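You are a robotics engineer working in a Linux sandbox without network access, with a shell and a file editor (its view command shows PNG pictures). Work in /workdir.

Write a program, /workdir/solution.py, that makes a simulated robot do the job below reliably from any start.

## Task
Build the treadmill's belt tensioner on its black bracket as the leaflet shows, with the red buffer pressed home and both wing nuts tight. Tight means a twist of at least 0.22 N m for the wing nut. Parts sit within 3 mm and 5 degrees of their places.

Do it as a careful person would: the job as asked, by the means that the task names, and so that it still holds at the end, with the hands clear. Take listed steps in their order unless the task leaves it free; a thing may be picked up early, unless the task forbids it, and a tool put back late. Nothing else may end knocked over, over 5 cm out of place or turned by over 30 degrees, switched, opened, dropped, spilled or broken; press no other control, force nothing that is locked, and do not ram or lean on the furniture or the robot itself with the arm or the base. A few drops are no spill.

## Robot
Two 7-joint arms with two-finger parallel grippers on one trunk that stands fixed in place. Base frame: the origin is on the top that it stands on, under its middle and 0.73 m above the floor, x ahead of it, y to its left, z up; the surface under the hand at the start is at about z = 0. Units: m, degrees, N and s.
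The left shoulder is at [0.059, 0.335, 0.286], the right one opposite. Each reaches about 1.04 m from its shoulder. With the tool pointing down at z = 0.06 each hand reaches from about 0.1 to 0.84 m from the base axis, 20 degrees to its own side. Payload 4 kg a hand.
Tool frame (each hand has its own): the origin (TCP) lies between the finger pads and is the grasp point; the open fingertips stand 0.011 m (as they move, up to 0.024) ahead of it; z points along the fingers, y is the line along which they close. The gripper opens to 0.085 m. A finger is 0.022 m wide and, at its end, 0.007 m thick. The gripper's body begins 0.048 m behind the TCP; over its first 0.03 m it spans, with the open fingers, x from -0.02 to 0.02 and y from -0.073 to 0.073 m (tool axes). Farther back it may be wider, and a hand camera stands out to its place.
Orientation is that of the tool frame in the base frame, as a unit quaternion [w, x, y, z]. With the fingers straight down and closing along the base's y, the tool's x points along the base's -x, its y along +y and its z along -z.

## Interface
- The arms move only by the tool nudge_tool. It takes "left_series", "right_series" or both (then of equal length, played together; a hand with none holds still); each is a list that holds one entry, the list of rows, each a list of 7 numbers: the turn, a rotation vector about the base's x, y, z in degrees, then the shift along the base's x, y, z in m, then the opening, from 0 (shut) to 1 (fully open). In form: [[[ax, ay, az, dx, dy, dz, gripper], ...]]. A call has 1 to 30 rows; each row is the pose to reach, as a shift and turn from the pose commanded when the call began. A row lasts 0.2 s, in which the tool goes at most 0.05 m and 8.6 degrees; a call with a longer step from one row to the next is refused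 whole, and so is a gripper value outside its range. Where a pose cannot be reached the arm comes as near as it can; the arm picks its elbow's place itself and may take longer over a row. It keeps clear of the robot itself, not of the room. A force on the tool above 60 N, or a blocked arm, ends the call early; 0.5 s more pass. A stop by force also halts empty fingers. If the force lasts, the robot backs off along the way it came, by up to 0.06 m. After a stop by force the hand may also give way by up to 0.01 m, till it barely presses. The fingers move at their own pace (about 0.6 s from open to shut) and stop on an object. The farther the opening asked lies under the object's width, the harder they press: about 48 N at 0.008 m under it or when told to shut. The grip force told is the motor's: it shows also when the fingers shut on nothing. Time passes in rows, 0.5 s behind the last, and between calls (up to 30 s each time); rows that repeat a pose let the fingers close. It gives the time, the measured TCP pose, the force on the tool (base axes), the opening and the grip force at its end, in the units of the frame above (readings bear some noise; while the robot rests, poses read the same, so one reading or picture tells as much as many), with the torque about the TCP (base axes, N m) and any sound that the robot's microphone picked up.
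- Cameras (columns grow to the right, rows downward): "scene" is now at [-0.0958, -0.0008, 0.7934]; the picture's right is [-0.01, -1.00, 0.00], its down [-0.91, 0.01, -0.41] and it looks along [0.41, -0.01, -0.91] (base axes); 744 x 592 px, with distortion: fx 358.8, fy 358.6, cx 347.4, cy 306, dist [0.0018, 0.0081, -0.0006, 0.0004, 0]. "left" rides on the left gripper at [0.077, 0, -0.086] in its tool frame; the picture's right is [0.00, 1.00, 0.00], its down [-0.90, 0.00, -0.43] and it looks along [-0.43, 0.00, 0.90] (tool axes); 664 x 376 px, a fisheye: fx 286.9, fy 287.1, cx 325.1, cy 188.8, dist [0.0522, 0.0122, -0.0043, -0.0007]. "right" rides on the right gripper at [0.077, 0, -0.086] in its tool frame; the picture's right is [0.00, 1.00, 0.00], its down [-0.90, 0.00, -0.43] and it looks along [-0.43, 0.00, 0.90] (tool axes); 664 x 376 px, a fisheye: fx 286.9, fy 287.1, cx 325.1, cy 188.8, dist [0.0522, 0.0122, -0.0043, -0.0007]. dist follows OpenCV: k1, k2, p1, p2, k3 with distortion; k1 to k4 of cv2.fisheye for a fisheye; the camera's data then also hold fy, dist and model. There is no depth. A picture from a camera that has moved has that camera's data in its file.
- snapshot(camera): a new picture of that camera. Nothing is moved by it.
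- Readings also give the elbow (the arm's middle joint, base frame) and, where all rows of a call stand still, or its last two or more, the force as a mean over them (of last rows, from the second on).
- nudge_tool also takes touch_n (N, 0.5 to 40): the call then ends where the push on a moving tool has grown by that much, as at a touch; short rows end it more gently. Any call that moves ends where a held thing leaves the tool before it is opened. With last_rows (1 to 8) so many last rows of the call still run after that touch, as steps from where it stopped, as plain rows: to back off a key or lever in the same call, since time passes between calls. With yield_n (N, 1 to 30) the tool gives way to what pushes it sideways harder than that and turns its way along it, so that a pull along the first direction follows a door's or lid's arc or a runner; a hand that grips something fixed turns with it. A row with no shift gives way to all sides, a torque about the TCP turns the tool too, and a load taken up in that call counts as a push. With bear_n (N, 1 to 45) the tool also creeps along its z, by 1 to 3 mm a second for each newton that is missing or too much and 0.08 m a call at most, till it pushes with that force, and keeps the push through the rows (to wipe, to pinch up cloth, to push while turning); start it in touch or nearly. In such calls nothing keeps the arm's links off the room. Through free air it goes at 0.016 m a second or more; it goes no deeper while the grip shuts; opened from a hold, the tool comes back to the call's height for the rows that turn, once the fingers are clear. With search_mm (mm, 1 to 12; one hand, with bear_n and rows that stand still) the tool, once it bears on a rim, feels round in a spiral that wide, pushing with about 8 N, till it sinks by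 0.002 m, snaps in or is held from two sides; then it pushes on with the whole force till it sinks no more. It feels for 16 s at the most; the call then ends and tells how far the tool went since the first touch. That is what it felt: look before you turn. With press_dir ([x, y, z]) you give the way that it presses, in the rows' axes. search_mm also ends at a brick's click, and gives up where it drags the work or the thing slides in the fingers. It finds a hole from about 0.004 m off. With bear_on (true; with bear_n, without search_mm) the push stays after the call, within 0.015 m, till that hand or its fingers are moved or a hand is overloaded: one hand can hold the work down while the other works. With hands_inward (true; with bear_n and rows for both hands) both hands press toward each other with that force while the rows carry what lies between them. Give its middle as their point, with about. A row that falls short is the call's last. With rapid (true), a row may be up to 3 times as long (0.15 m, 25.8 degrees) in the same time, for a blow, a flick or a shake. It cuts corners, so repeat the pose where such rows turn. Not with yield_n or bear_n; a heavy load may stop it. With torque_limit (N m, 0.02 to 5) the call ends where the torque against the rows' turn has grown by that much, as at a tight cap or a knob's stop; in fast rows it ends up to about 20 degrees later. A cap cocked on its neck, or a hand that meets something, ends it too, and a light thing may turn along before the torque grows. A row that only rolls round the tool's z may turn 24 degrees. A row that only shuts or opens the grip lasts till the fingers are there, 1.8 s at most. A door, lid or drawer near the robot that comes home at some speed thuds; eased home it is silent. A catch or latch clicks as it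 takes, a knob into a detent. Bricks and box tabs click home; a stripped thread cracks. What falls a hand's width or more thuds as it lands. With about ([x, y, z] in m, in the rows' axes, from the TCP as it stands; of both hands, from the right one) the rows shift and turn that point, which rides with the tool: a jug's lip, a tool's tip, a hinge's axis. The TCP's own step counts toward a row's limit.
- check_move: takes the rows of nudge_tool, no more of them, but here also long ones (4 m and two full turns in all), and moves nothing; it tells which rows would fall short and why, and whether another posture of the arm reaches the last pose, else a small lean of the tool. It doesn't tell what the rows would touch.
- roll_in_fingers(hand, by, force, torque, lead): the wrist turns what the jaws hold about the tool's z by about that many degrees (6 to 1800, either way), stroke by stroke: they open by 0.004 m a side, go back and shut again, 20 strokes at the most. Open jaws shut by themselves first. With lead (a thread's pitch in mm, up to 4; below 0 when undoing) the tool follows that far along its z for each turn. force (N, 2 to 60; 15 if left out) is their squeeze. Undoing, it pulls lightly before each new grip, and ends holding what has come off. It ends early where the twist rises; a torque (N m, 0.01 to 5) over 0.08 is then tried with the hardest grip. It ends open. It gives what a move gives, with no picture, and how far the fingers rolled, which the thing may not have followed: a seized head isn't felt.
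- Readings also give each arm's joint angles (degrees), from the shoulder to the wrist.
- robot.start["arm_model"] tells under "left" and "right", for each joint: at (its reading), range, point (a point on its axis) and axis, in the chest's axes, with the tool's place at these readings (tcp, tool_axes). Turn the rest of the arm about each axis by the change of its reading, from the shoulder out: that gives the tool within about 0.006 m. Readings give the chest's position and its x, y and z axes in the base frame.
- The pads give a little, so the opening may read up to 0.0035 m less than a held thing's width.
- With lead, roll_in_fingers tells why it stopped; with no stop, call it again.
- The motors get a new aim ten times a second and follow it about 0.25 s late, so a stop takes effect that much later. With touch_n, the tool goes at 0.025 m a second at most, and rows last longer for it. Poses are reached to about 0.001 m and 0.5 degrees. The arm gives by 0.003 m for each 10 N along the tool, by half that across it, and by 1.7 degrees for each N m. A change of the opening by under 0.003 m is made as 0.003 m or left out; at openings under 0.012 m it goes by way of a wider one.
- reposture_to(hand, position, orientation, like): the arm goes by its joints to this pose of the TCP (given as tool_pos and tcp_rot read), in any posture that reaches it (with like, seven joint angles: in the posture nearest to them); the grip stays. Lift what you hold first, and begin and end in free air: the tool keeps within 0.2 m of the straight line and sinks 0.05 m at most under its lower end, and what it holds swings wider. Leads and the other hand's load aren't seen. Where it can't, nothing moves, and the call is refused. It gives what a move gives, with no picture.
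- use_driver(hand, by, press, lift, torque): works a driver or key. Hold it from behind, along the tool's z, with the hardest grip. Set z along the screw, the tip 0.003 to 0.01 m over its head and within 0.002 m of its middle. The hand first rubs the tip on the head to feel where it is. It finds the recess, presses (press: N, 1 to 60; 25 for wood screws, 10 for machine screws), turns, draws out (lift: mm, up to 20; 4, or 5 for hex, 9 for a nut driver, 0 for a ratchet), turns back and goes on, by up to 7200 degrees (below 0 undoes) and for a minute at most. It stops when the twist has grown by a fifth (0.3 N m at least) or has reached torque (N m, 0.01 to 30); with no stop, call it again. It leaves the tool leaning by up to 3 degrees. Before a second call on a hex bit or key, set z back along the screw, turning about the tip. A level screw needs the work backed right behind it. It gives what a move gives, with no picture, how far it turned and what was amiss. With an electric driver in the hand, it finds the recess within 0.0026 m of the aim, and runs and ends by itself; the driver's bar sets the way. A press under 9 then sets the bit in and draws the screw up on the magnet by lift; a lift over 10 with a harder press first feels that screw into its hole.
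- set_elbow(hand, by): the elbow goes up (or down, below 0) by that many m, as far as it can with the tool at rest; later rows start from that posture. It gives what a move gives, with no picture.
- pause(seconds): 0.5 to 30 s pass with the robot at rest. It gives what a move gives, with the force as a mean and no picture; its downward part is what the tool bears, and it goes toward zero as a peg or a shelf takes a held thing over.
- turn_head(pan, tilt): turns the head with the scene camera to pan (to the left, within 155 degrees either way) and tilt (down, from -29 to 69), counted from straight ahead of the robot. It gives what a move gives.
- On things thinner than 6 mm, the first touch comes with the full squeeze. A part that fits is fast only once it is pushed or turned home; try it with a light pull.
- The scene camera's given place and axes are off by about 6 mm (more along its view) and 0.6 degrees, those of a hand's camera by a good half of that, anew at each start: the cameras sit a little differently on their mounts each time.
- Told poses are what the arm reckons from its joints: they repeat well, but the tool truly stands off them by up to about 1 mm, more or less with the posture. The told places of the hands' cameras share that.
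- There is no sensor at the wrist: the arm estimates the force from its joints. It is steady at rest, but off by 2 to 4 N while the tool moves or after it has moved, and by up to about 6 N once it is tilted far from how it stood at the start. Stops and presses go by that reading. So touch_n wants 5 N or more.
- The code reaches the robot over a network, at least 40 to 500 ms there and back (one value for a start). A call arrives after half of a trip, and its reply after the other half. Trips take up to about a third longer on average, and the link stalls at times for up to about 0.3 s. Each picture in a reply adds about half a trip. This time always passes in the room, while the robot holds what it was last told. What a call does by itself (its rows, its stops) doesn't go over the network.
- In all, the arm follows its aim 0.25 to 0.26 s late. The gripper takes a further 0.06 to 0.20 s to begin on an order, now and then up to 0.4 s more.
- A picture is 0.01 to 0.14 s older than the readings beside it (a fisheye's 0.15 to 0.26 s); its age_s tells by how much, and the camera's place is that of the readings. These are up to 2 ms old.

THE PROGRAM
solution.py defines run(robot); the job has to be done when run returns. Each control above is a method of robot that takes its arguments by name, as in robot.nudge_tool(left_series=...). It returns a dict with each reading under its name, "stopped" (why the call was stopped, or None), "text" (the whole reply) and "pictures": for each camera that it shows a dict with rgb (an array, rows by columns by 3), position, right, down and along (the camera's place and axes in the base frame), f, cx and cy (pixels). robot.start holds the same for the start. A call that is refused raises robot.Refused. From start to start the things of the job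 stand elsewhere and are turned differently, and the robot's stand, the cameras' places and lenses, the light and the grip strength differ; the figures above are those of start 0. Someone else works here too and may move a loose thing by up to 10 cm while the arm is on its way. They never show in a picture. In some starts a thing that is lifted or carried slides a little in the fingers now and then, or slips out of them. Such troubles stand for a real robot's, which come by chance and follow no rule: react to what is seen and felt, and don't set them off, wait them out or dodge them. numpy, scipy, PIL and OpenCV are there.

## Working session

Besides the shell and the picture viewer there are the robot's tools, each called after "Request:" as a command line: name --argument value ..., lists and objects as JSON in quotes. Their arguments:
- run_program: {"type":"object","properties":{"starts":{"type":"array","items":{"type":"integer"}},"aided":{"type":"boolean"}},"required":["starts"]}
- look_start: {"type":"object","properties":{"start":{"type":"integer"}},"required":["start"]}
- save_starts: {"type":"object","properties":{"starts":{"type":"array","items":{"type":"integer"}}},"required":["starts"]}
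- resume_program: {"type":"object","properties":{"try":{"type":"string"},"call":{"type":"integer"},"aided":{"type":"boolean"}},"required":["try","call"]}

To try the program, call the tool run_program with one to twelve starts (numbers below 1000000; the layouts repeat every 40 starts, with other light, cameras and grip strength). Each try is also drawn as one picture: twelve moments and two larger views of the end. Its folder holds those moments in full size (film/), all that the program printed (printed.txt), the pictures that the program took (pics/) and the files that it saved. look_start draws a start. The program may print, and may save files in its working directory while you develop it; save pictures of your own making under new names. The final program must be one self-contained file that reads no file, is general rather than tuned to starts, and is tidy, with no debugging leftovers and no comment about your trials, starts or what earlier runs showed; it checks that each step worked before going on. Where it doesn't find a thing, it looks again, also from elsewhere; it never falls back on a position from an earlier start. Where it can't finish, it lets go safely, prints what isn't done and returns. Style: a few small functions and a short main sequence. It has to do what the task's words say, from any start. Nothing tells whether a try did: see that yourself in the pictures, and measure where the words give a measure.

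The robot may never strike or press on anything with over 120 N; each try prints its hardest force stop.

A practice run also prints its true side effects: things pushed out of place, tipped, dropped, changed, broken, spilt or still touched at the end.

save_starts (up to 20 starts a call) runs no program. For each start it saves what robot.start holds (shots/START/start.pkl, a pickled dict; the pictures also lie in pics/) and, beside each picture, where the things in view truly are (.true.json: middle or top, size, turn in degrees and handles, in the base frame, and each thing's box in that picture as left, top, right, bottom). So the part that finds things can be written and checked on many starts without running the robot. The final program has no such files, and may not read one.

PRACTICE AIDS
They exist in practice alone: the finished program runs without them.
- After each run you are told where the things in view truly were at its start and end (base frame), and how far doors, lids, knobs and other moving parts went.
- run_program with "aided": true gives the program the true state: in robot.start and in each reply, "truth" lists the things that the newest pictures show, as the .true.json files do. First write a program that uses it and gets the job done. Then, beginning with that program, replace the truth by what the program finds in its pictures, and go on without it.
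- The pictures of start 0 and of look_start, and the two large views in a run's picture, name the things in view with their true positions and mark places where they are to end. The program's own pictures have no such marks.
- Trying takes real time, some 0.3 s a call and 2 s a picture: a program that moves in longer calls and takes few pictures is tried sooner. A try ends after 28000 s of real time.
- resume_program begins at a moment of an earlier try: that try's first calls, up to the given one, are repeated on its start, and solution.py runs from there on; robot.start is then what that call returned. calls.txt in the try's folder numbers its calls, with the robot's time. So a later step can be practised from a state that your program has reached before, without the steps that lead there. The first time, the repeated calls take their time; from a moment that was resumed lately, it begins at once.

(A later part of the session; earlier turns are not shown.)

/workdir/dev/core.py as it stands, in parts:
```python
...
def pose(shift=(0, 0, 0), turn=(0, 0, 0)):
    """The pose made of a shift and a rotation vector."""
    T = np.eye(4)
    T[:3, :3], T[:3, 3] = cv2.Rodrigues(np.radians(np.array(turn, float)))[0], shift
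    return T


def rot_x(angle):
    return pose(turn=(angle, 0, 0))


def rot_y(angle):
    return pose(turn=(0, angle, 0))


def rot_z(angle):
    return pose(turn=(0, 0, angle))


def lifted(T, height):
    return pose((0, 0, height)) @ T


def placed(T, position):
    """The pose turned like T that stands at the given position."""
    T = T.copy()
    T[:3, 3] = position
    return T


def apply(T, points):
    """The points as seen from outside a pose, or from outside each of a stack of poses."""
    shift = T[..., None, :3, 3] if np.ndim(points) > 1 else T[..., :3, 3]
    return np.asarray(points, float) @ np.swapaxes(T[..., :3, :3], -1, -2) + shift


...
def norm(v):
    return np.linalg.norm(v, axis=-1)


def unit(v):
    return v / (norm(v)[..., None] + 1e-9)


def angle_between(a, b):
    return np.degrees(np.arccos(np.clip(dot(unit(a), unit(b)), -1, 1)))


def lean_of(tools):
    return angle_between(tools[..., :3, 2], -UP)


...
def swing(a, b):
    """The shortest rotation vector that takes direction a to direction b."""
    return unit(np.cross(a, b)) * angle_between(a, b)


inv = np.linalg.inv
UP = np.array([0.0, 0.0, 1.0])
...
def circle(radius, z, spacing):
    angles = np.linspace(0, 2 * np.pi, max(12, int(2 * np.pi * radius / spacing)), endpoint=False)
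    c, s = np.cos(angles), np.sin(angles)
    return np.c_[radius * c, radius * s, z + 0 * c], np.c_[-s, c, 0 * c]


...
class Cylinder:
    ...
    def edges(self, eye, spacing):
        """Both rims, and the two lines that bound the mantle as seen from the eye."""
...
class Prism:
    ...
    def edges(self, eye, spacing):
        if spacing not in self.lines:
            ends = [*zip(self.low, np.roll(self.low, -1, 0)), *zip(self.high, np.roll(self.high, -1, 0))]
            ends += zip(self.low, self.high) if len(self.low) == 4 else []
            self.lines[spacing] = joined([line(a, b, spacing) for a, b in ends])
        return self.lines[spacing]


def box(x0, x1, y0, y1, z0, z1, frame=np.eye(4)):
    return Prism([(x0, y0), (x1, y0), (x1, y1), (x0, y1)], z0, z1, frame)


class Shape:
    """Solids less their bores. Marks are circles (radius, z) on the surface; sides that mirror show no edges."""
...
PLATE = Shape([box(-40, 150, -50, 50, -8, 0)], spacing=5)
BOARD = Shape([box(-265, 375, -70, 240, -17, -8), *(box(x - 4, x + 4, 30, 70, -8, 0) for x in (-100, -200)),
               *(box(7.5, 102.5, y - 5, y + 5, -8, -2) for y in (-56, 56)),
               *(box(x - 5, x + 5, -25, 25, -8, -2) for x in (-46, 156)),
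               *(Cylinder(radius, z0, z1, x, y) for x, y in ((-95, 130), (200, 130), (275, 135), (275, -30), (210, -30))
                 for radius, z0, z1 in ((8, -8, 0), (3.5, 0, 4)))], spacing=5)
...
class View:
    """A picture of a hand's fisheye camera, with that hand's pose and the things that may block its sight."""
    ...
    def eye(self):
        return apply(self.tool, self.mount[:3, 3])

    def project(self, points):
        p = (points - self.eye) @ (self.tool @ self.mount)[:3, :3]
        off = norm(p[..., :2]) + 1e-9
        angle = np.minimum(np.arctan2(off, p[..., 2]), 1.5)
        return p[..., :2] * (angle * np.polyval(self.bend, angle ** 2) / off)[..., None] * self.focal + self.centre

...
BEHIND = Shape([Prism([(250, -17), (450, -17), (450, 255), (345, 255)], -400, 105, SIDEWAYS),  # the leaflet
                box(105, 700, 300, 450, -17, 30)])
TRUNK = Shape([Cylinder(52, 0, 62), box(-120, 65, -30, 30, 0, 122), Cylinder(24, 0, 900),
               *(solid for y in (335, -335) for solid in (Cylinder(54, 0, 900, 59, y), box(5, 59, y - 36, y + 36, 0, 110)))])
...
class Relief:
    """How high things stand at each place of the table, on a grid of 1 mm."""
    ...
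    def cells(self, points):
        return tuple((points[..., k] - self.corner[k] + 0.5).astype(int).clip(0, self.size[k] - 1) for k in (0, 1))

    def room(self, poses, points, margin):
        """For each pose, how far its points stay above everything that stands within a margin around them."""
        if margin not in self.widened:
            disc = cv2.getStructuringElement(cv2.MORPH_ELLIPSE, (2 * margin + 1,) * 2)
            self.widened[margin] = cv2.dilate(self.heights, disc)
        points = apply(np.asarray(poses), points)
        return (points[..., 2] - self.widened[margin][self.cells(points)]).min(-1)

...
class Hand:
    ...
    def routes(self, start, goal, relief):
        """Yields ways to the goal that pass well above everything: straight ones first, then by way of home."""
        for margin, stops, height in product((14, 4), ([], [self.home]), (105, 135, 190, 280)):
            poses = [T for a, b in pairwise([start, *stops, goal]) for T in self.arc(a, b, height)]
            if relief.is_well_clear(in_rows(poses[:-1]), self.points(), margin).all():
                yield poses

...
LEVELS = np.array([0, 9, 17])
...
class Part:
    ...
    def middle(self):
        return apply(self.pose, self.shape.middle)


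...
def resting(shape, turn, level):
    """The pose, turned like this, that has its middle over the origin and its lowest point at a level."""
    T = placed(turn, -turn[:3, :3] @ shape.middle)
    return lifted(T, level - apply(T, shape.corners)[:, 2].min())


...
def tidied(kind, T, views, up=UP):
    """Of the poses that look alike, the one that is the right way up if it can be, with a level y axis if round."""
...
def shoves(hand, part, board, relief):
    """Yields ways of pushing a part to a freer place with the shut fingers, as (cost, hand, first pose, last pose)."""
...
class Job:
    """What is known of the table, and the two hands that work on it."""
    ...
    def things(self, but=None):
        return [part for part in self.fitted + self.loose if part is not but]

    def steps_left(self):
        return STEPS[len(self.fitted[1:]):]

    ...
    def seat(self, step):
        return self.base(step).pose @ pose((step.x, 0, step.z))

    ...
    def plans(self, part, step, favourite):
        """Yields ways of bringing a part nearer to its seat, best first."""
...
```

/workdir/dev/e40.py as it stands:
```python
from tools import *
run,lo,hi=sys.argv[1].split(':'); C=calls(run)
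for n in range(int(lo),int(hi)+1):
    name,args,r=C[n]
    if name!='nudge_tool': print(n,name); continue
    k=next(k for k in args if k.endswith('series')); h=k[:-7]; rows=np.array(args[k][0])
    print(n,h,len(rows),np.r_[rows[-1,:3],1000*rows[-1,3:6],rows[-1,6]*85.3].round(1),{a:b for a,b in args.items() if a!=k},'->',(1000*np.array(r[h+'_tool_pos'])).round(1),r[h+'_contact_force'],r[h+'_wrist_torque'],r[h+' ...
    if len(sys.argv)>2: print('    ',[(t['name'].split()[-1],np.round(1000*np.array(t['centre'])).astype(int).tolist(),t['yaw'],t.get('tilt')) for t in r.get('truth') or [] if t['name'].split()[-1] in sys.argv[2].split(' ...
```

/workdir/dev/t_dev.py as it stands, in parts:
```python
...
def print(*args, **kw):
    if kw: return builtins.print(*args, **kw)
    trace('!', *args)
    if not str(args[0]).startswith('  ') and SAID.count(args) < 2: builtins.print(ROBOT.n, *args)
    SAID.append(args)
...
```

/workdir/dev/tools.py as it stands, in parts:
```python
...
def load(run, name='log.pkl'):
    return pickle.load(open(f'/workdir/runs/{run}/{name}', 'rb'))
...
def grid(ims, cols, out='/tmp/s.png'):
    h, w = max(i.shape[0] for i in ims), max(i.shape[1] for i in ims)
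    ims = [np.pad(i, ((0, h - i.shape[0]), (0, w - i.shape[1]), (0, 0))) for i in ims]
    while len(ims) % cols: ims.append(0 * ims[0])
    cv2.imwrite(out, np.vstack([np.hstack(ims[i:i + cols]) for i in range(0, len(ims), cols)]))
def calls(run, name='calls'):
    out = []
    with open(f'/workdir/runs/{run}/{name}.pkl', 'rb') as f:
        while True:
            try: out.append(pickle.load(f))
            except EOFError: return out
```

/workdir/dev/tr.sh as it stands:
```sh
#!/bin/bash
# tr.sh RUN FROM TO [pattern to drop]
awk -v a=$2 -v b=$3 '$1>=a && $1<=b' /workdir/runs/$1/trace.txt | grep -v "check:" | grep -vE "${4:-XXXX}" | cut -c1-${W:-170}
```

```bash
cd /workdir && W=200 dev/tr.sh 024_start180 470 610
```

```text
473 822s press 3.80 0.52 0.4,-0.7,3.8 12.70 
476 825s FITTED washer
476 825s fetch nut
483 840s inspect left nut <438.9,-37.9,17.0 70.7,-67.1,-67.1> <439.7,-35.1,16.9 57.7,-74.6,-52.3> 0.70
487 856s shove right <426.6,-5.6,37.0 13.9,159.4,-2.5> <422.3,-30.2,37.0 13.9,159.4,-2.5>
490 862s ! nut: the nut could not be taken as it lay
490 862s fetch nut
497 878s inspect left nut <436.0,-55.7,17.0 57.7,-74.6,-52.3> <440.6,-46.7,17.0 66.1,-66.1,-46.8> 0.68
501 894s shove right <427.7,-20.0,37.0 13.9,159.4,-2.5> <423.4,-44.6,37.0 13.9,159.4,-2.5>
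504 900s ! nut: the nut could not be taken as it lay
504 900s fetch nut
511 916s inspect left nut <437.0,-67.3,16.9 66.1,-66.1,-46.8> <440.6,-58.4,17.0 71.5,-60.0,-45.8> 0.65
513 926s shove left <428.7,-95.0,37.0 -13.9,159.4,2.5> <424.4,-70.4,37.0 -13.9,159.4,2.5>
516 932s ! nut: the nut could not be taken as it lay
516 932s fetch nut
523 948s inspect right nut <437.0,-37.7,16.8 71.5,-60.0,-45.8> <437.3,-31.0,9.0 -0.0,0.0,-90.2> 0.52
525 959s shove right <434.6,1.0,37.6 13.9,159.4,-2.5> <426.8,-43.3,37.6 13.9,159.4,-2.5>
528 967s ! nut: the nut could not be taken as it lay
528 967s fetch nut
535 982s inspect left nut <430.2,-71.4,9.0 -0.0,0.0,-90.2> <430.7,-78.9,17.0 57.7,75.4,55.3> 0.40
535 982s ! nut: the nut is no longer where it was
563 1023s survey <200.0,5.1,17.0 0.0,-0.0,-90.1> guide [ 189. -361.   40.] nut [445. -51.   8.]
563 1023s fetch nut
570 1048s inspect right nut <455.1,-48.9,8.0 74.2,-61.0,-61.0> <454.7,-48.2,8.0 75.5,-60.2,-63.4> 0.83
570 1048s ! nut: the nut could not be taken as it lay
570 1048s fetch nut
575 1057s inspect right nut <454.7,-48.2,23.0 75.5,-60.2,-63.4> <454.7,-48.3,8.0 75.2,-60.4,-62.9> 0.83
575 1057s ! nut: the nut could not be taken as it lay
575 1057s fetch nut
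580 1065s inspect right nut <454.7,-48.3,22.9 75.2,-60.4,-62.9> <454.9,-48.2,8.0 75.3,-60.4,-63.1> 0.77
580 1065s ! nut: the nut could not be taken as it lay
580 1065s fetch nut
585 1072s inspect right nut <454.9,-48.2,23.0 75.3,-60.4,-63.1> <454.9,-48.5,8.0 75.2,-60.8,-64.1> 0.82
585 1072s ! nut: the nut could not be taken as it lay
585 1072s fetch nut
590 1081s inspect right nut <454.9,-48.5,23.0 75.2,-60.8,-64.1> <454.7,-48.3,8.0 75.5,-60.3,-63.4> 0.83
590 1081s ! nut: the nut could not be taken as it lay
590 1081s fetch nut
595 1089s inspect right nut <454.7,-48.3,23.0 75.5,-60.3,-63.4> <454.6,-48.3,8.0 75.2,-60.9,-64.1> 0.81
595 1089s ! nut: the nut could not be taken as it lay
595 1089s fetch nut
600 1097s inspect right nut <454.6,-48.3,23.0 75.2,-60.9,-64.1> <454.8,-48.5,8.0 74.8,-61.2,-63.9> 0.83
600 1097s ! nut: the nut could not be taken as it lay
602 1104s ! Not done: nut, guide
602 1104s end real 1859.16 cpu 157.37
```

```bash
cd /workdir && cat dev/st.py; cat dev/smoke.py; cat dev/truth.py; ls dev
```

```text
"""Rebuilds the job as it stood at a fetch of a logged run."""
from tools import *
def state(run,n):
    Tr=calls(run,'trace'); C=calls(run)
    i=max(k for k,(c,a,m) in enumerate(Tr) if a[0]=='fetch' and c<=n); m=Tr[i][2]
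    class R: start=C[0][2]
    job=Job(R); job.board=m['board']; job.ground=Relief([(s,job.board) for s in (BOARD,PLATE,BEHIND)],job.ground)
    job.fitted=[Part(k,T) for k,T in m['fitted']]; job.loose=[Part(k,T) for k,T in m['loose']]
    kind=Tr[i][1][1]; step=next(s for s in STEPS if s.kind==kind)
    a=next(a for c,a,_ in Tr[i:] if a[0]=='inspect')
    part=min((p for p in job.loose if p.kind==kind),key=lambda p:norm((p.pose-a[3])[:3,3])); part.pose=tidied(kind,a[4],[]) if kind!='guide' else a[4]
    return job,step,part
def picture(job,part,half=110,s=3,extra=()):
    h=job.relief().heights; x,y=(part.middle[:2]-Relief.corner).astype(int)
    im=cv2.applyColorMap(np.uint8(np.clip(np.sqrt(h[x-half:x+half,y-half:y+half])*28,0,255)),cv2.COLORMAP_TURBO)[::-1,::-1]
    im=cv2.resize(im.copy(),None,fx=s,fy=s,interpolation=cv2.INTER_NEAREST)
    for p in extra: cv2.circle(im,(int((half-(p[1]-part.middle[1]))*s),int((half-(p[0]-part.middle[0]))*s)),1,(255,255,255),-1)
    return im
if __name__=='__main__':
    ims=[]
    for a in sys.argv[1:]:
        run,n=a.split(':'); job,step,part=state(run,int(n)); relief=job.relief()
        print(a,part.kind,show(part.pose))
        holds={h:[x for f in FACES[part.kind] for x in holds_on(f,part,h,relief)] for h in job.hands}
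        print('  holds',{h.name:(len(holds[h]),sorted({(x.width,round(lean_of(part.pose@inv(x.grip)))) for x in holds[h]})[:6]) for h in holds})
        for goals in job.goal_sets(part,step):
            P=ranked_plans({h:0 for h in job.hands},holds,goals,job.relief(but=part))
            print('  ',len(goals.poses),len(P),[(round(c),h.name[0],round(lean_of(part.pose@inv(x.grip))),round(lean_of(g@inv(x.grip)))) for c,h,x,g in P[:3]],end=';')
        print(); im=picture(job,part,s=2); cv2.putText(im,a[9:],(3,15),0,.5,(255,255,255)); ims.append(im)
    grid(ims,4)
"""Runs solution.py against a crude stand-in robot with vision stubbed out, to catch slips in the code."""
import sys, os, pickle, numpy as np
sys.path.insert(0, '/workdir/dev'); os.makedirs('/tmp/smoke', exist_ok=True); os.chdir('/tmp/smoke')
from tools import calls, Rotation
import e5
S = {'__name__': 'solution'}; exec(compile(open('/workdir/solution.py').read(), 'solution.py', 'exec'), S)
pose, inv = S['pose'], np.linalg.inv
run = '014_start' + (sys.argv[1] if len(sys.argv) > 1 else '63'); ref = e5.setup(run); C = calls(run)
pic = next(c[2]['pictures']['right'] for c in C if c[0] == 'snapshot' and c[1]['camera'] == 'right')
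class Fake:
    class Refused(Exception): pass
    def __init__(self):
        self.start = C[0][2]; self.r = dict(self.start); self.strokes = 0
        self.T = {h: pose(np.multiply(self.r[h + '_tool_pos'], 1000), Rotation.from_quat(np.roll(self.r[h + '_tcp_rot'], -1)).as_rotvec(degrees=True)) for h in ('left', 'right')}
    def reply(self, stopped=None):
        for h, T in self.T.items():
            self.r[h + '_tool_pos'] = T[:3, 3] / 1000; self.r[h + '_tcp_rot'] = np.roll(Rotation.from_matrix(T[:3, :3]).as_quat(), 1)
        return dict(self.r, stopped=stopped, text='', heard='snap')
    def nudge_tool(self, touch_n=None, torque_limit=None, **series):
        (key, (rows,)), = series.items(); h = key[:-7]; rows = np.array(rows); assert 1 <= len(rows) <= 30 and (0 <= rows[:, 6]).all() and (rows[:, 6] <= 1).all()
        full = np.vstack([np.zeros(7), rows]); assert np.linalg.norm(np.diff(full[:, 3:6], axis=0), axis=1).max() <= .05
        R = Rotation.from_rotvec(full[:, :3], degrees=True); assert np.degrees((R[1:] * R[:-1].inv()).magnitude()).max() <= 8.6
        row, stopped, o = rows[-1], None, rows[-1][6] * 85.3
        if torque_limit:
            self.strokes += 1
            if self.strokes % 13 in (12, 0): row, stopped = rows[0], 'torque'
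        if touch_n and sys._getframe(1).f_code.co_name != 'x' and any(f.name.startswith('press') for f in __import__('traceback').extract_stack()): row = row + [0, 0, 0, 0, 0, 0.004, 0]; stopped = 'line'
        if any(f.name == 'bear_down' for f in __import__('traceback').extract_stack()): row = row * [0, 0, 0, 0, 0, 0, 1]; stopped = 'x'
        self.T[h] = S['placed'](pose(turn=row[:3]) @ self.T[h], self.T[h][:3, 3] + 1000 * row[3:6])
        was = 1000 * self.r[h + '_finger_gap']
        if o < was - 9.5 or o > was: self.r[h + '_finger_gap'] = (16 if o == 0 and (was > 40 or abs(was - 16) < .01) and any(f.name == "screw" for f in __import__("traceback").extract_stack()) else o + 6 if o < was and any(f.name == 'grip' for f in __import__('traceback').extract_stack()) else o) / 1000; self.r[h + '_finger_force'] = 30 * (o < was)
        return self.reply(stopped)
    def check_move(self, **k): return {'text': ''}
    def reposture_to(self, hand, position, orientation, like):
        self.T[hand] = pose(np.multiply(position, 1000), Rotation.from_quat(np.roll(orientation, -1)).as_rotvec(degrees=True)); return self.reply()
    def snapshot(self, camera):
        M = self.T[camera] @ S['MOUNT']
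        return dict(self.reply(), pictures={camera: dict(pic, position=M[:3, 3] / 1000, right=M[:3, 0], down=M[:3, 1], along=M[:3, 2])})
real = dict(S); Job = S['Job']; JOB = []
init = Job.__init__
def remember(self, robot): init(self, robot); JOB.append(self)
Job.__init__ = remember
def refine(shape, start, views, *a, **k): real['refine'](shape, start, views, *a[:1], widths=(2,)); return start
S['refine'] = refine; S['agreement'] = lambda *a: (real['agreement'](*a), 0.8)[1]; S['find_mount'] = lambda v: S['MOUNT'].copy()
S['scan'] = lambda shape, guesses, *a, **k: (guesses[0], 0.7)
def fit_lying(kind, middle, views, *a, **k):
    T = min((p for p in JOB[0].loose if p.kind == kind), key=lambda p: np.linalg.norm(p.middle - middle)).pose
    return (pose((*T[:2, 3], 9), S['swing'](T[:3, 2], S['UP'])) @ S['placed'](T, (0, 0, 0)) if kind in ('nut', 'spacer') and .8 < T[2, 2] < .92 else T), 0.8
S['fit_lying'] = fit_lying; S['shows_holes'] = lambda T, v: 0
S['Overview'].find_board = lambda self: ref.board; S['Overview'].keep_to = lambda self, b: None
S['Overview'].find_parts = lambda self, *a: JOB[0].loose or [S['Part'](p.kind, p.pose) for p in ref.loose]
S['run'](Fake()); print('fitted', len(JOB[0].fitted) - 1)
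if os.path.exists('trace.txt'): os.system('grep -A30 Traceback trace.txt | tail -8')
import json, numpy as np
def things(i):
    out=[]
    for c in ('scene','left','right'):
        for th in json.load(open(f'/workdir/shots/{i}/pics/000_{c}.true.json'))['things']:
            if not any(o['name']==th['name'] and np.allclose(o['centre'],th['centre'],atol=0.002) for o in out): out.append(th)
    return out
004_start0.npy
005_start2.npy
E80.npy
base.py
build.sh
c1.py
cal1.py
cal2.py
cal3.py
cal4.py
cal5.py
core.py
data.py
dims.py
dims2.py
dims3.py
e1.py
e10.py
e11.py
e12.py
e13.py
e14.py
e15.py
e16.py
e17.py
e18.py
e19.py
e2.py
e20.py
e21.py
e22.py
e23.py
e24.py
e25.py
e26.py
e27.py
e28.py
e29.py
e3.py
e30.py
e31.py
e32.py
e33.py
e34.py
e35.py
e36.py
e37.py
e38.py
e4.py
e40.py
e41.py
e42.py
e43.py
e44.py
e5.py
e6.py
e7.py
e8.py
e9.py
ins.sh
lines.npy
lines2.npy
lines3.npy
py
rd.py
ref.pkl
sheet.py
smoke.py
st.py
sub.py
t_arm.py
t_collect.py
t_dev.py
t_head.py
t_log.py
t_motion.py
t_only.py
t_p.py
t_probe1.py
t_survey.py
tools.py
tr.sh
truth.py
vis.py
```

```bash
cd /workdir && export OMP_NUM_THREADS=1 && dev/py st.py 024_start180:476 024_start180:490 024_start180:563 024_start218:173 024_start162:174; dev/py e40.py 024_start180:487:490 nut | cut -c1-260; cat dev/tools.py | head -60
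```

```text
024_start180:476 nut [439.69 -35.06  16.95] tilt 90.0 az -176 yaw -85.9
  holds {'right': (0, []), 'left': (5, [(39, 0)])}
   72 0 [];   7200 4 [(139, 'l', 0, 63), (141, 'l', 0, 63), (143, 'l', 0, 63)];   72 0 [];   900 5 [(321, 'l', 0, 0), (323, 'l', 0, 0), (325, 'l', 0, 0)];
024_start180:490 nut [440.65 -46.65  16.98] tilt 90.0 az -165 yaw -75.0
  holds {'right': (0, []), 'left': (4, [(39, 0)])}
   72 0 [];   7200 4 [(138, 'l', 0, 63), (140, 'l', 0, 63), (142, 'l', 0, 63)];   72 0 [];   900 4 [(320, 'l', 0, 0), (323, 'l', 0, 0), (324, 'l', 0, 0)];
024_start180:563 nut [454.66 -48.23   8.  ] tilt 90.0 az -170 yaw -79.6
  holds {'right': (0, []), 'left': (0, [])}
   72 0 [];   7200 0 [];   72 0 [];   900 0 [];
024_start218:173 buffer [61.73 19.16 14.18] tilt 105.0 az 125 yaw 124.9
  holds {'right': (0, []), 'left': (0, [])}
   120 0 [];   7200 0 [];   900 0 [];
024_start162:174 buffer [315.45  23.78  23.32] tilt 107.7 az 5 yaw 5.2
  holds {'right': (188, [(16, 2), (16, 8), (16, 12), (16, 18), (16, 22), (16, 26)]), 'left': (192, [(16, 2), (16, 8), (16, 12), (16, 18), (16, 22), (16, 26)])}
   120 0 [];   7200 44 [(96, 'r', 28, 53), (97, 'r', 38, 43), (98, 'l', 28, 53)];   900 0 [];
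487 right 29 [ -29.5    2.6  167.5  126.6  694.4 -271.7    0. ] {} -> [425.6  -5.7  78.6] [1.9, 1.5, 1.9] [-0.2, 0.14, 0.04] 0.0 [57.5, 36.2, 7.0, 108.4, 29.0, 29.3, 93.6]  
     [('nut', [430, -36, 17], -87.0, 90), ('nut', [200, 6, 53], 56.0, 0)]
488 right 11 [ -0.   -0.    0.    0.    0.  -41.3   0. ] {'touch_n': 9} -> [425.9  -6.3  37.5] [2.5, 1.8, 1.2] [-0.4, 0.25, 0.15] 0.0 [59.1, 41.4, 9.4, 109.7, 31.1, 23.1, 89.8]  
     [('nut', [430, -36, 17], -87.0, 90), ('nut', [200, 6, 53], 56.0, 0)]
489 right 7 [ -0.   -0.    0.   -4.3 -24.6   0.    0. ] {'touch_n': 12} -> [421.8 -27.6  39.2] [1.7, 5.1, 4.3] [-0.29, 0.36, -0.04] 0.0 [58.8, 39.7, 10.9, 113.9, 32.8, 19.7, 89.2]  
     [('nut', [430, -49, 17], -78.0, 99), ('nut', [200, 6, 53], 56.0, 0)]
490 right 6 [-0.  -0.   0.   0.5  3.  41.3  0. ] {} -> [421.7 -27.3  79.2] [0.7, 0.2, 0.9] [-0.07, 0.12, 0.08] 0.0 [56.9, 34.6, 8.0, 112.2, 30.2, 26.7, 93.4]  
     [('nut', [431, -49, 17], -75.0, 90), ('nut', [200, 6, 53], 56.0, 0)]
import sys, pickle, time
sys.path.insert(0, '/workdir/dev')
from core import *
import core
core.trace = lambda *a, **k: None
np.set_printoptions(suppress=True, precision=2, linewidth=170)
def load(run, name='log.pkl'):
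    return pickle.load(open(f'/workdir/runs/{run}/{name}', 'rb'))
def err(mount):
    E = inv(MOUNT) @ mount
    return np.r_[E[:3, 3], turn_of(E)]
def show(T):
    return f'{T[:3, 3]} tilt {angle_between(T[:3, 2], UP):.1f} az {heading(T[:3, 2]):.0f} yaw {heading(T[:3, 0]):.1f}'
def overlay(v, items, centre, half=45, s=4, text=''):
    c = np.round(v.project(np.array(centre, float))).astype(int)
    im = cv2.getRectSubPix((v.rgb[:, :, ::-1] * 255).astype(np.uint8), (2 * half + 1, 2 * half + 1), (float(c[0]), float(c[1])))
    im = cv2.resize(im, None, fx=s, fy=s, interpolation=cv2.INTER_CUBIC)
    for shape, T in items:
        for u in (v.outline(shape, T)[1] - c + half + .5) * s - .5:
            cv2.circle(im, tuple(int(k) for k in np.round(u)), 1 if s > 2.5 else 0, (255, 0, 255), -1)
    cv2.putText(im, text, (3, 13), 0, 0.45, (0, 255, 255), 1)
    return im
def grid(ims, cols, out='/tmp/s.png'):
    h, w = max(i.shape[0] for i in ims), max(i.shape[1] for i in ims)
    ims = [np.pad(i, ((0, h - i.shape[0]), (0, w - i.shape[1]), (0, 0))) for i in ims]
    while len(ims) % cols: ims.append(0 * ims[0])
    cv2.imwrite(out, np.vstack([np.hstack(ims[i:i + cols]) for i in range(0, len(ims), cols)]))
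def calls(run, name='calls'):
    out = []
    with open(f'/workdir/runs/{run}/{name}.pkl', 'rb') as f:
        while True:
            try: out.append(pickle.load(f))
            except EOFError: return out
```

View /tmp/s.png

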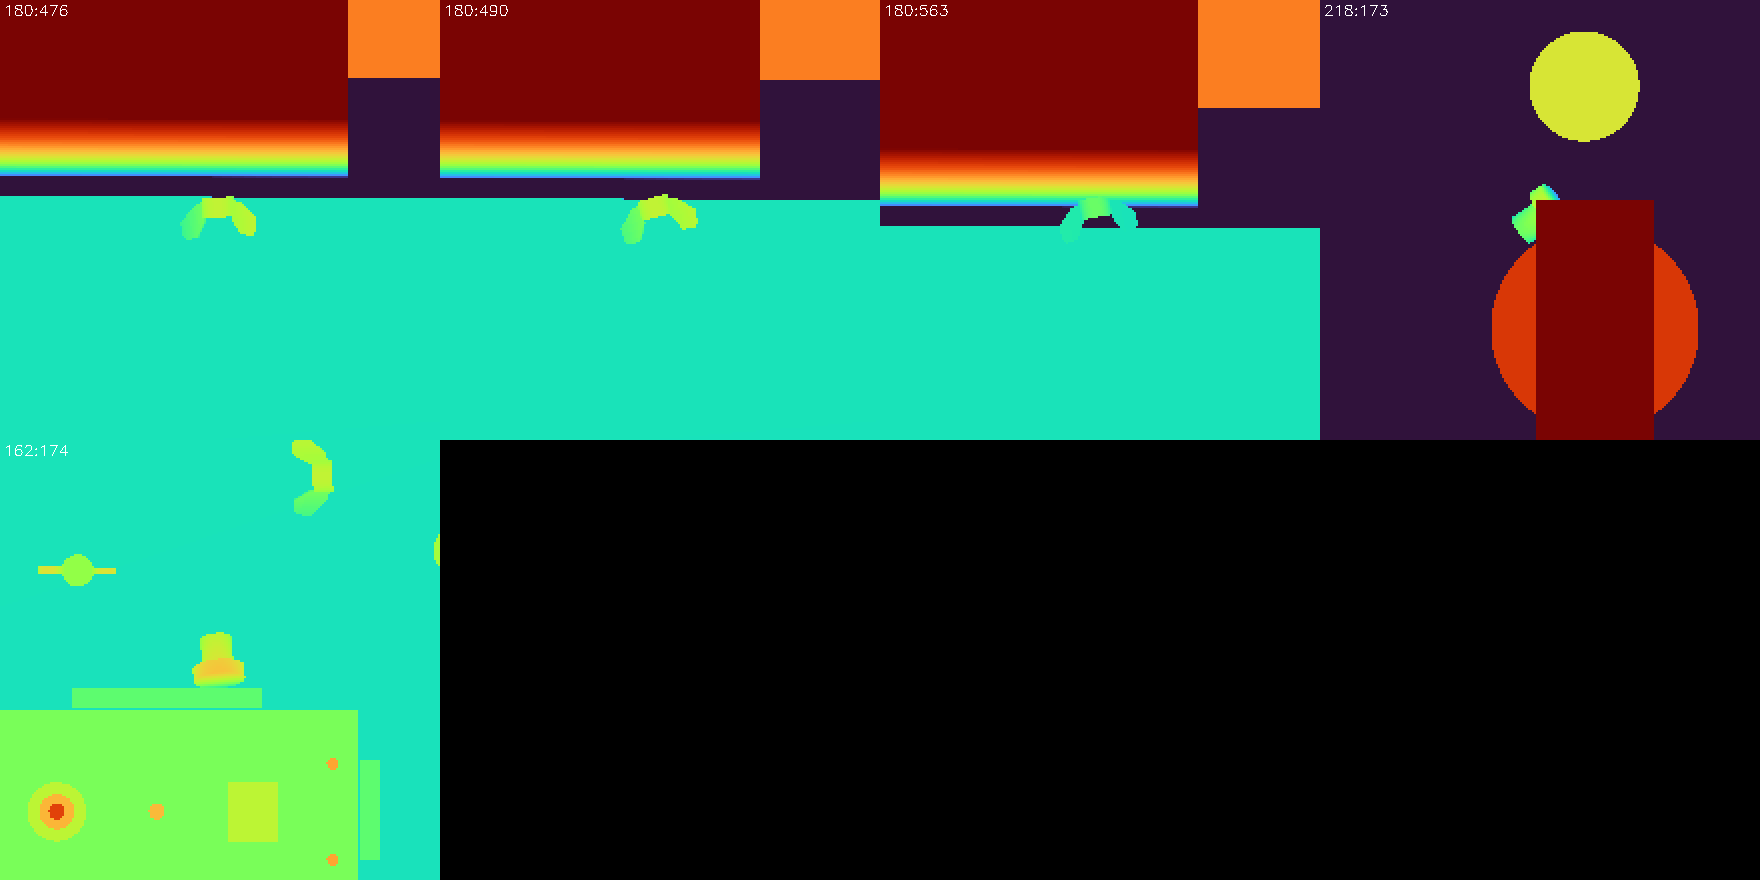

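```bash
cd /workdir && export OMP_NUM_THREADS=1 && cat > dev/e45.py <<'E'
from tools import *
ims=[]
for a in sys.argv[1:]:
    run,ns=a.split(':'); C=calls(run); Tr=calls(run,'trace'); board=next(m['board'] for c,x,m in Tr if x[0]=='fetch')
    for n in map(int,ns.split(',')):
        while C[n][0]!='snapshot': n-=1
        h=C[n][1]['camera']; v=View(C[n][2]['pictures'][h],1000*C[n][2][h+'_finger_gap'])
        im=np.ascontiguousarray((v.rgb[:,:,::-1]*255).astype(np.uint8))
        for shape,T in ((BEHIND,board),(TRUNK,np.eye(4))):
            for s in shape.solids:
                p=apply(T,s.edges(apply(inv(T),v.eye),8)[0]); 
                for u in v.project(p): cv2.circle(im,tuple(int(k) for k in u),1,(255,0,255),-1)
        cv2.putText(im,f'{run} {n} {h}',(3,14),0,.5,(0,255,255)); ims.append(im)
grid(ims,2)
E
dev/py e45.py 024_start180:570,540,550 024_start218:180,110,100
```

```text
Traceback (most recent call last):
  File "/workdir/dev/e45.py", line 7, in <module>
    h=C[n][1]['camera']; v=View(C[n][2]['pictures'][h],1000*C[n][2][h+'_finger_gap'])
                                                            ~~~~~~~^^^^^^^^^^^^^^^^^
KeyError: 'right_finger_gap'
```

View /tmp/s.png

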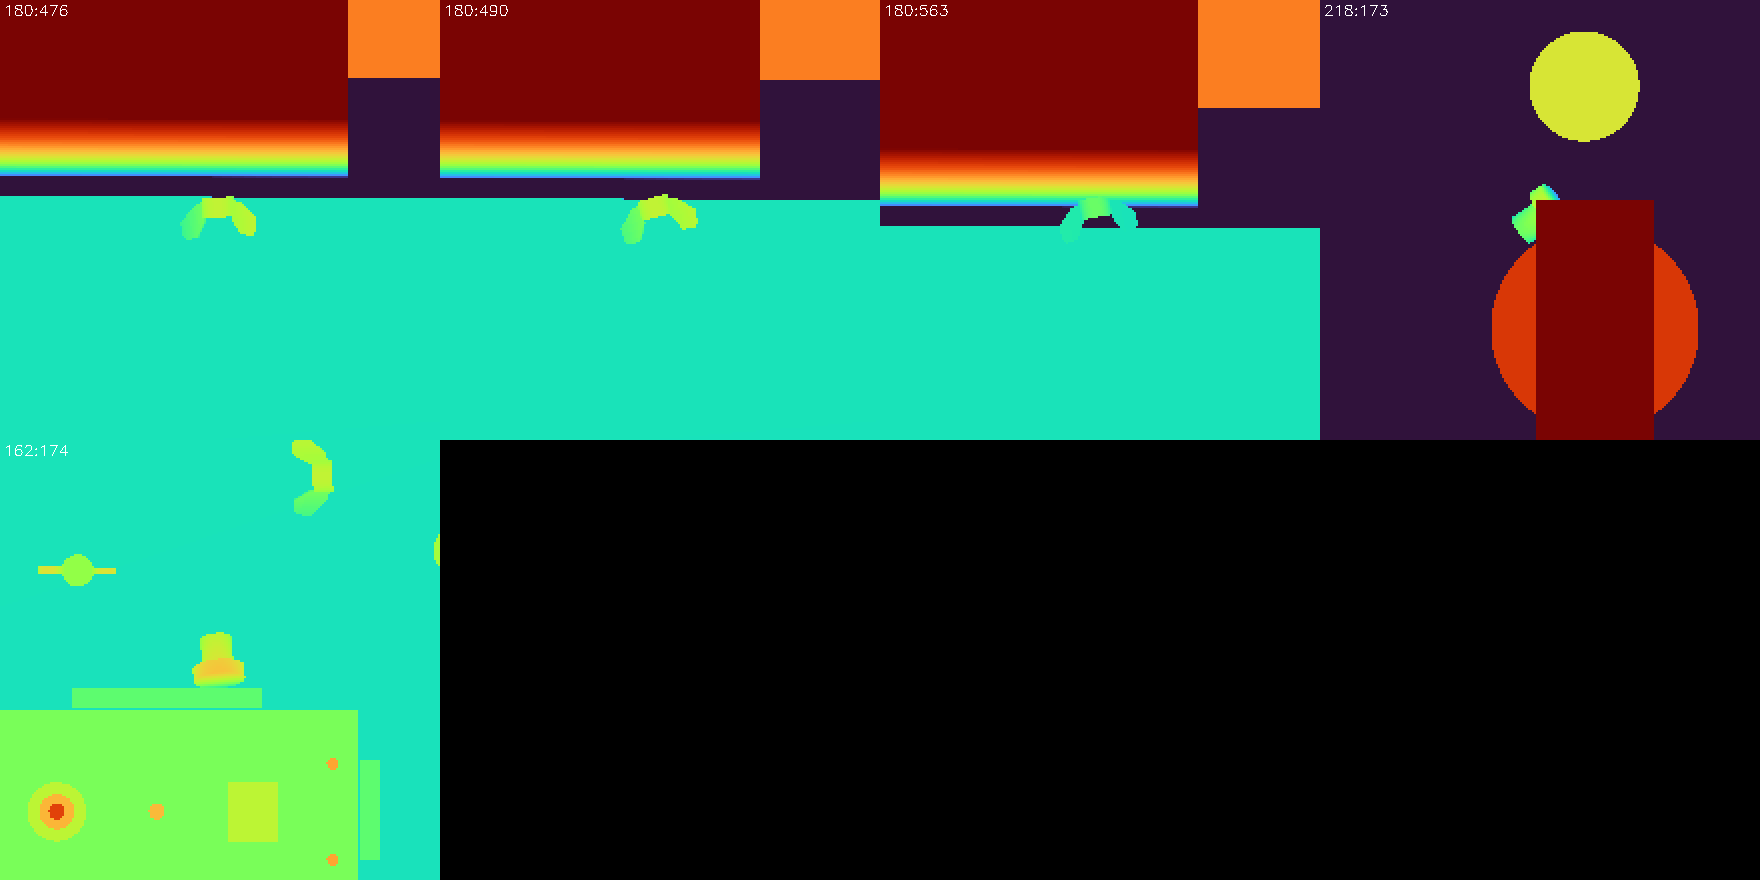

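```bash
cd /workdir && export OMP_NUM_THREADS=1 && sed -i "s/1000\*C\[n\]\[2\]\[h+'_finger_gap'\]/85/" dev/e45.py && dev/py e45.py 024_start180:570,540,550 024_start218:180,110,100 && echo ok
```

```text
ok
```

View /tmp/s.png

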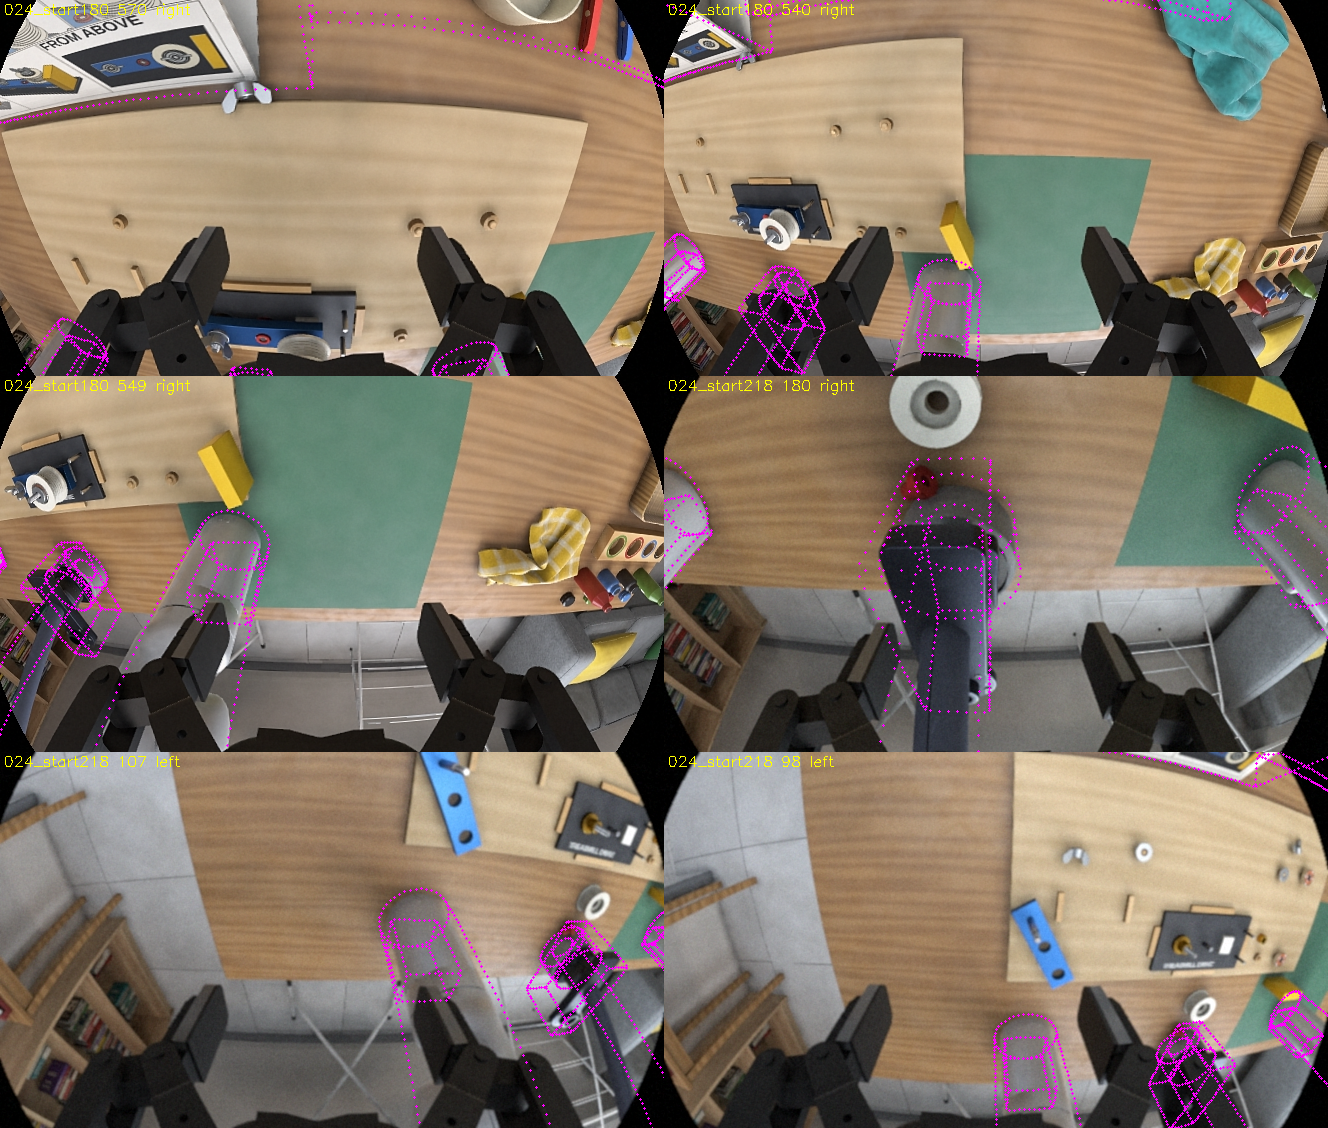

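```bash
cd /workdir && export OMP_NUM_THREADS=1 && cat > /tmp/q.py <<'E'
from tools import *
C=calls('024_start162')
for n in (126,127,129,185,186,198,199,201): 
    r=C[n][2]
    if C[n][0]=='nudge_tool': print(n,[(r[h+'_finger_gap'],r[h+'_finger_force']) for h in ('left','right')])
E
cp /tmp/q.py dev/q.py; dev/py q.py; grep -l "Not done: nut" runs/021*/trace.txt; W=150 dev/tr.sh 021_start133 0 9999 | grep -E "nut" | tail -22
```

```text
126 [(0.0272, 0.0), (0.0122, 6.4)]
127 [(0.0272, 0.0), (0.0122, 5.8)]
129 [(0.0272, 0.0), (0.0122, 5.7)]
185 [(0.0197, 4.0), (0.0853, 0.2)]
186 [(0.0405, 0.1), (0.0853, 0.0)]
198 [(0.0218, 2.9), (0.0853, 0.0)]
199 [(0.0211, 2.2), (0.0853, 0.0)]
201 [(0.0211, 2.2), (0.0853, 0.1)]
runs/021_start132/trace.txt
155 249s fetch nut
160 256s inspect right nut <425.8,99.5,17.0 67.9,71.4,71.4> <425.9,97.0,17.0 77.7,65.5,82.1> 0.71
170 277s held nut <-0.0,-0.0,-0.6 -0.0,-0.4,0.1> 0.75 <-0.2,-1.2,0.1 0.7,-0.9,0.2> 0.55 <-0.3,-1.1,0.1 0.0,-1.0,-0.4> 0.49
174 282s fetch nut
181 296s inspect left nut <383.9,13.0,17.5 83.8,-33.8,-12.9> <384.4,12.6,17.0 83.2,-35.0,-13.4> 0.67
191 313s held nut <0.0,-0.2,0.3 -0.2,0.5,0.5> 0.62 <-0.2,-1.0,-0.4 -0.7,1.3,1.1> 0.48 <-0.2,-1.0,-0.4 -0.7,1.3,1.1> 0.41
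195 319s fetch nut
200 324s inspect left nut <379.5,9.2,13.6 26.4,-3.8,11.8> <379.7,10.4,9.0 -0.0,0.0,-162.5> 0.66
213 341s held nut <-0.5,0.0,-0.1 0.1,-0.3,0.1> 0.63 <3.3,0.1,-5.3 0.3,3.1,0.3> 0.40 <2.6,0.0,-4.2 0.1,-1.9,0.1> 0.37
220 351s nut <0.1,0.2,0.0 0.1,-0.0,-0.2> 0.74
279 531s nut <-0.8,-0.3,0.0 -0.0,-0.2,155.2> 0.68
279 531s FITTED nut
458 774s fetch nut
465 787s inspect right nut <395.7,-321.9,17.0 40.0,-102.3,-102.4> <394.6,-323.4,17.0 59.9,-99.1,-112.8> 0.71
475 806s held nut <-0.1,-0.1,-0.7 -0.2,-0.2,-0.2> 0.67 <1.5,-4.4,-4.1 -1.2,-0.3,0.7> 0.46 <1.3,-4.0,-3.9 -0.6,-0.1,0.3> 0.39
479 812s fetch nut
484 818s inspect right nut <379.6,0.1,14.2 -11.5,39.5,170.6> <380.0,-1.1,9.0 0.0,0.0,171.5> 0.69
497 835s held nut <-0.9,-0.1,-0.0 0.0,0.9,-0.3> 0.69 <1.6,0.3,-3.9 1.3,2.9,-0.5> 0.53 <1.4,0.3,-3.6 1.3,3.3,-0.5> 0.46
504 845s nut <0.5,-0.1,-0.1 -0.0,-0.1,179.9> 0.77
563 1018s nut <-1.1,2.6,0.1 -0.1,0.0,-3.6> 0.65
563 1018s FITTED nut
```

```bash
cd /workdir && export OMP_NUM_THREADS=1 && cat > dev/mc.py <<'E'
"""Planner on random resting places: mc.py FIRST LAST [kinds] | mc.py list n,n,n"""
from tools import *
import glob,os
RUNS=[os.path.basename(d) for d in sorted(glob.glob('/workdir/runs/02[24]_start*'))]
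STATES=[(run,a[1],m) for run in RUNS for c,a,m in calls(run,'trace') if a[0]=='fetch']
STATES=[s for s in STATES if any(k==s[1] for k,_ in s[2]['loose'])]
with open('/workdir/runs/024_start125/calls.pkl','rb') as f: START=pickle.load(f)[2]
class R: start=START
REST={'bush':[rot_y(0),rot_y(113),rot_y(90),rot_y(180)],'buffer':[rot_y(0),rot_y(107),rot_y(107),rot_y(180)],'washer':[rot_y(0)],
 'arm':[rot_y(0),rot_y(0),rot_x(90),rot_x(-90)],'nut':[rot_y(0),rot_x(90)@rot_z(18),rot_x(90)@rot_z(-18),rot_x(123),rot_y(180)],
 'spacer':[rot_y(0),rot_y(90)],'bearing':[rot_y(0),rot_y(0),rot_y(90)],'pulley':[rot_y(0),rot_y(90)],'guide':[rot_y(0),rot_y(90),rot_y(90),rot_x(90),rot_y(180)]}
FOOT=Shape([Cylinder(50,0,60),*(Cylinder(50,0,900,59,y) for y in (335,-335))])
LEAF=Shape([box(-365,68,256,450,-17,200)])
def sample(seed):
    g=np.random.default_rng(seed); run,kind,m=STATES[g.integers(len(STATES))]
    job=Job(R); job.board=m['board']; job.ground=Relief([(s,job.board) for s in (BOARD,PLATE,BEHIND)],job.ground)
    job.fitted=[Part(k,T) for k,T in m['fitted']]; job.loose=[Part(k,T) for k,T in m['loose']]
    step=job.steps_left()[0]; part=next(p for p in job.loose if p.kind==kind)
    real=Relief([(FOOT,np.eye(4)),(BOARD,job.board),(PLATE,job.board),(LEAF,job.board),*job.things(but=part)])
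    a,b=part.middle[:2],job.seat(step)[:2,3]
    while True:
        turn=rot_z(g.uniform(0,360))@REST[kind][g.integers(len(REST[kind]))]
        def settle(xy):
            T=pose((*xy,0))@resting(part.shape,turn,0); z=-real.room([T],part.shape.points,0)[0]
            lv=min(LEVELS,key=lambda l:abs(l-z)); h=real.heights[real.cells(apply(T,part.shape.middle))]
            return (lifted(T,lv),lv) if abs(lv-z)<1 and abs(h-lv)<1 and xy[0]>-40 else (None,z)
        xy=a+g.uniform(0,.7)*(b-a)+g.normal(0,35,2); T,lv=settle(xy)
        if T is None: continue
        if g.random()<.4 and kind not in('arm','guide'):
            d=unit(g.normal(size=2))
            for _ in range(int(g.uniform(10,70))):
                T2,z=settle(xy+2*d)
                if T2 is None and z>lv+1: break
                xy=xy+2*d
                if T2 is not None: T,lv=T2,z
        part.pose=T if kind=='guide' else tidied(kind,T,[])
        return job,step,part
def solve(job,step,part):
    log=''
    for it in range(7):
        plan=next((p for p in job.plans(part,step,None) if next(p[1].routes(part.pose@inv(p[2].grip),p[3]@inv(p[2].grip),job.relief(but=part)),None)),None)
        if plan:
            cost,hand,hold,goal=plan; log+=f' {hand.name[0]}{hold.width}:{lean_of(part.pose@inv(hold.grip)):.0f}>{lean_of(goal@inv(hold.grip)):.0f}'
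            if norm((goal-job.seat(step))[:2,3])<1: return True,log
            tilt=angle_between(goal[:3,2],UP)
            part.pose=pose((*goal[:2,3],9),swing(goal[:3,2],UP))@placed(goal,(0,0,0)) if tilt<36 else goal
        else:
            relief=job.relief(but=part)
            ways=sorted((w for h in job.hands for w in shoves(h,part,job.board,relief) if w[0]<np.inf),key=lambda w:w[0])
            if not ways: return False,log+' none'
            way=(ways[0][3]-ways[0][2])[:3,3]*(1,1,0); part.pose=pose(way-4*unit(way))@part.pose; log+=' shove'
            part.pose=lifted(part.pose,min(0,-relief.room([part.pose],part.shape.points,0)[0]))
    return False,log
if __name__=='__main__':
    for seed in map(int,sys.argv[2].split(',')) if sys.argv[1]=='list' else range(int(sys.argv[1]),int(sys.argv[2])):
        job,step,part=sample(seed); m=part.middle.round(); loc=apply(inv(job.board),m).round(); tilt=angle_between(part.pose[:3,2],UP); t=time.time()
        ok,log=solve(job,step,part)
        print(seed,'ok  ' if ok else 'FAIL',part.kind,f'tilt {tilt:.0f}',m,'board',loc[:2],log,f'{time.time()-t:.0f}s',flush=True)
E
(timeout 550 dev/py mc.py 0 200 > /tmp/mc_a.txt 2>&1 &) ; timeout 550 dev/py mc.py 200 400 > /tmp/mc_b.txt 2>&1; sleep 5; cat /tmp/mc_a.txt /tmp/mc_b.txt | wc -l; grep -hv "ok  " /tmp/mc_a.txt /tmp/mc_b.txt | cut -c1-170
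```

```text
217
8 FAIL arm tilt 90 [379. 116.  27.] board [-11. 130.]  shove shove shove shove shove shove shove 15s
12 FAIL arm tilt 90 [175. 124.  27.] board [-119.  -25.]  shove shove shove shove shove shove shove 15s
21 FAIL guide tilt 90 [325.  -1.  45.] board [105. 125.]  r62:0>0 r62:0>0 r62:0>0 r62:0>0 r62:0>0 r62:0>0 r62:0>0 16s
28 FAIL nut tilt 180 [ 294. -143.   19.] board [148.  94.]  l16:0>0 shove shove shove shove shove shove 24s
32 FAIL arm tilt 90 [277.  85.  27.] board [-130.   26.]  shove shove shove shove shove shove shove 15s
33 FAIL arm tilt 90 [217.  14.  27.] board [-59. -34.]  shove shove shove shove shove shove shove 14s
41 FAIL nut tilt 180 [ 293. -112.   19.] board [117.  93.]  l16:0>0 shove shove shove shove shove shove 23s
52 FAIL arm tilt 90 [267. 191.  27.] board [-187.   17.]  shove shove shove shove shove shove shove 13s
65 FAIL nut tilt 0 [ 505. -127.   10.] board [ 82. 255.]  none 1s
71 FAIL nut tilt 180 [344. -63.  19.] board [68. 93.]  r16:0>0 shove shove shove shove shove shove 16s
76 FAIL nut tilt 180 [355.  59.  19.] board [-54. 104.]  l16:0>0 shove shove shove shove shove shove 19s
82 FAIL arm tilt 90 [224. 320.  27.] board [-215.  -26.]  shove shove shove shove shove shove shove 11s
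97 FAIL nut tilt 123 [ 299. -157.   24.] board [111.  49.]  shove shove shove shove shove shove shove 11s
101 FAIL arm tilt 90 [310. 170.  27.] board [-165.   59.]  shove shove shove shove shove shove shove 11s
104 FAIL nut tilt 180 [ 416. -139.   19.] board [243. 165.]  r16:0>0 shove shove shove shove shove shove 17s
203 FAIL nut tilt 180 [323. -16.  19.] board [21. 72.]  l16:0>0 shove shove shove shove shove shove 24s
205 FAIL nut tilt 180 [ 393. -143.   19.] board [ 97. 142.]  l16:0>0 shove shove shove shove shove shove 25s
208 FAIL nut tilt 180 [ 389. -109.   19.] board [ 64. 138.]  r16:0>0 shove shove shove shove shove shove 21s
218 FAIL nut tilt 180 [325. -77.  19.] board [82. 73.]  l16:0>0 shove shove shove shove shove shove 24s
234 FAIL nut tilt 180 [457. -20.  19.] board [125. 206.]  r16:0>0 shove shove shove shove shove shove 22s
249 FAIL nut tilt 180 [290.  57.  27.] board [48. 39.]  l16:10>10 shove shove shove shove shove shove 20s
274 FAIL nut tilt 180 [322. -66.  19.] board [20. 70.]  r16:0>0 shove shove shove shove shove shove 15s
275 FAIL nut tilt 180 [439. 212.  19.] board [ 93. 187.]  l16:0>0 shove shove shove shove shove shove 15s
276 FAIL nut tilt 180 [ 389. -162.   19.] board [167. 189.]  r16:0>0 shove shove shove shove shove shove 17s
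287 FAIL nut tilt 180 [405.  27.  19.] board [-22. 154.]  r16:0>0 shove shove shove shove shove shove 18s
289 FAIL nut tilt 180 [368. -49.  19.] board [ 54. 168.]  r16:0>0 shove shove shove shove shove shove 17s
307 FAIL nut tilt 123 [299. -18.  24.] board [23. 49.]  shove shove shove shove shove shove shove 11s
```

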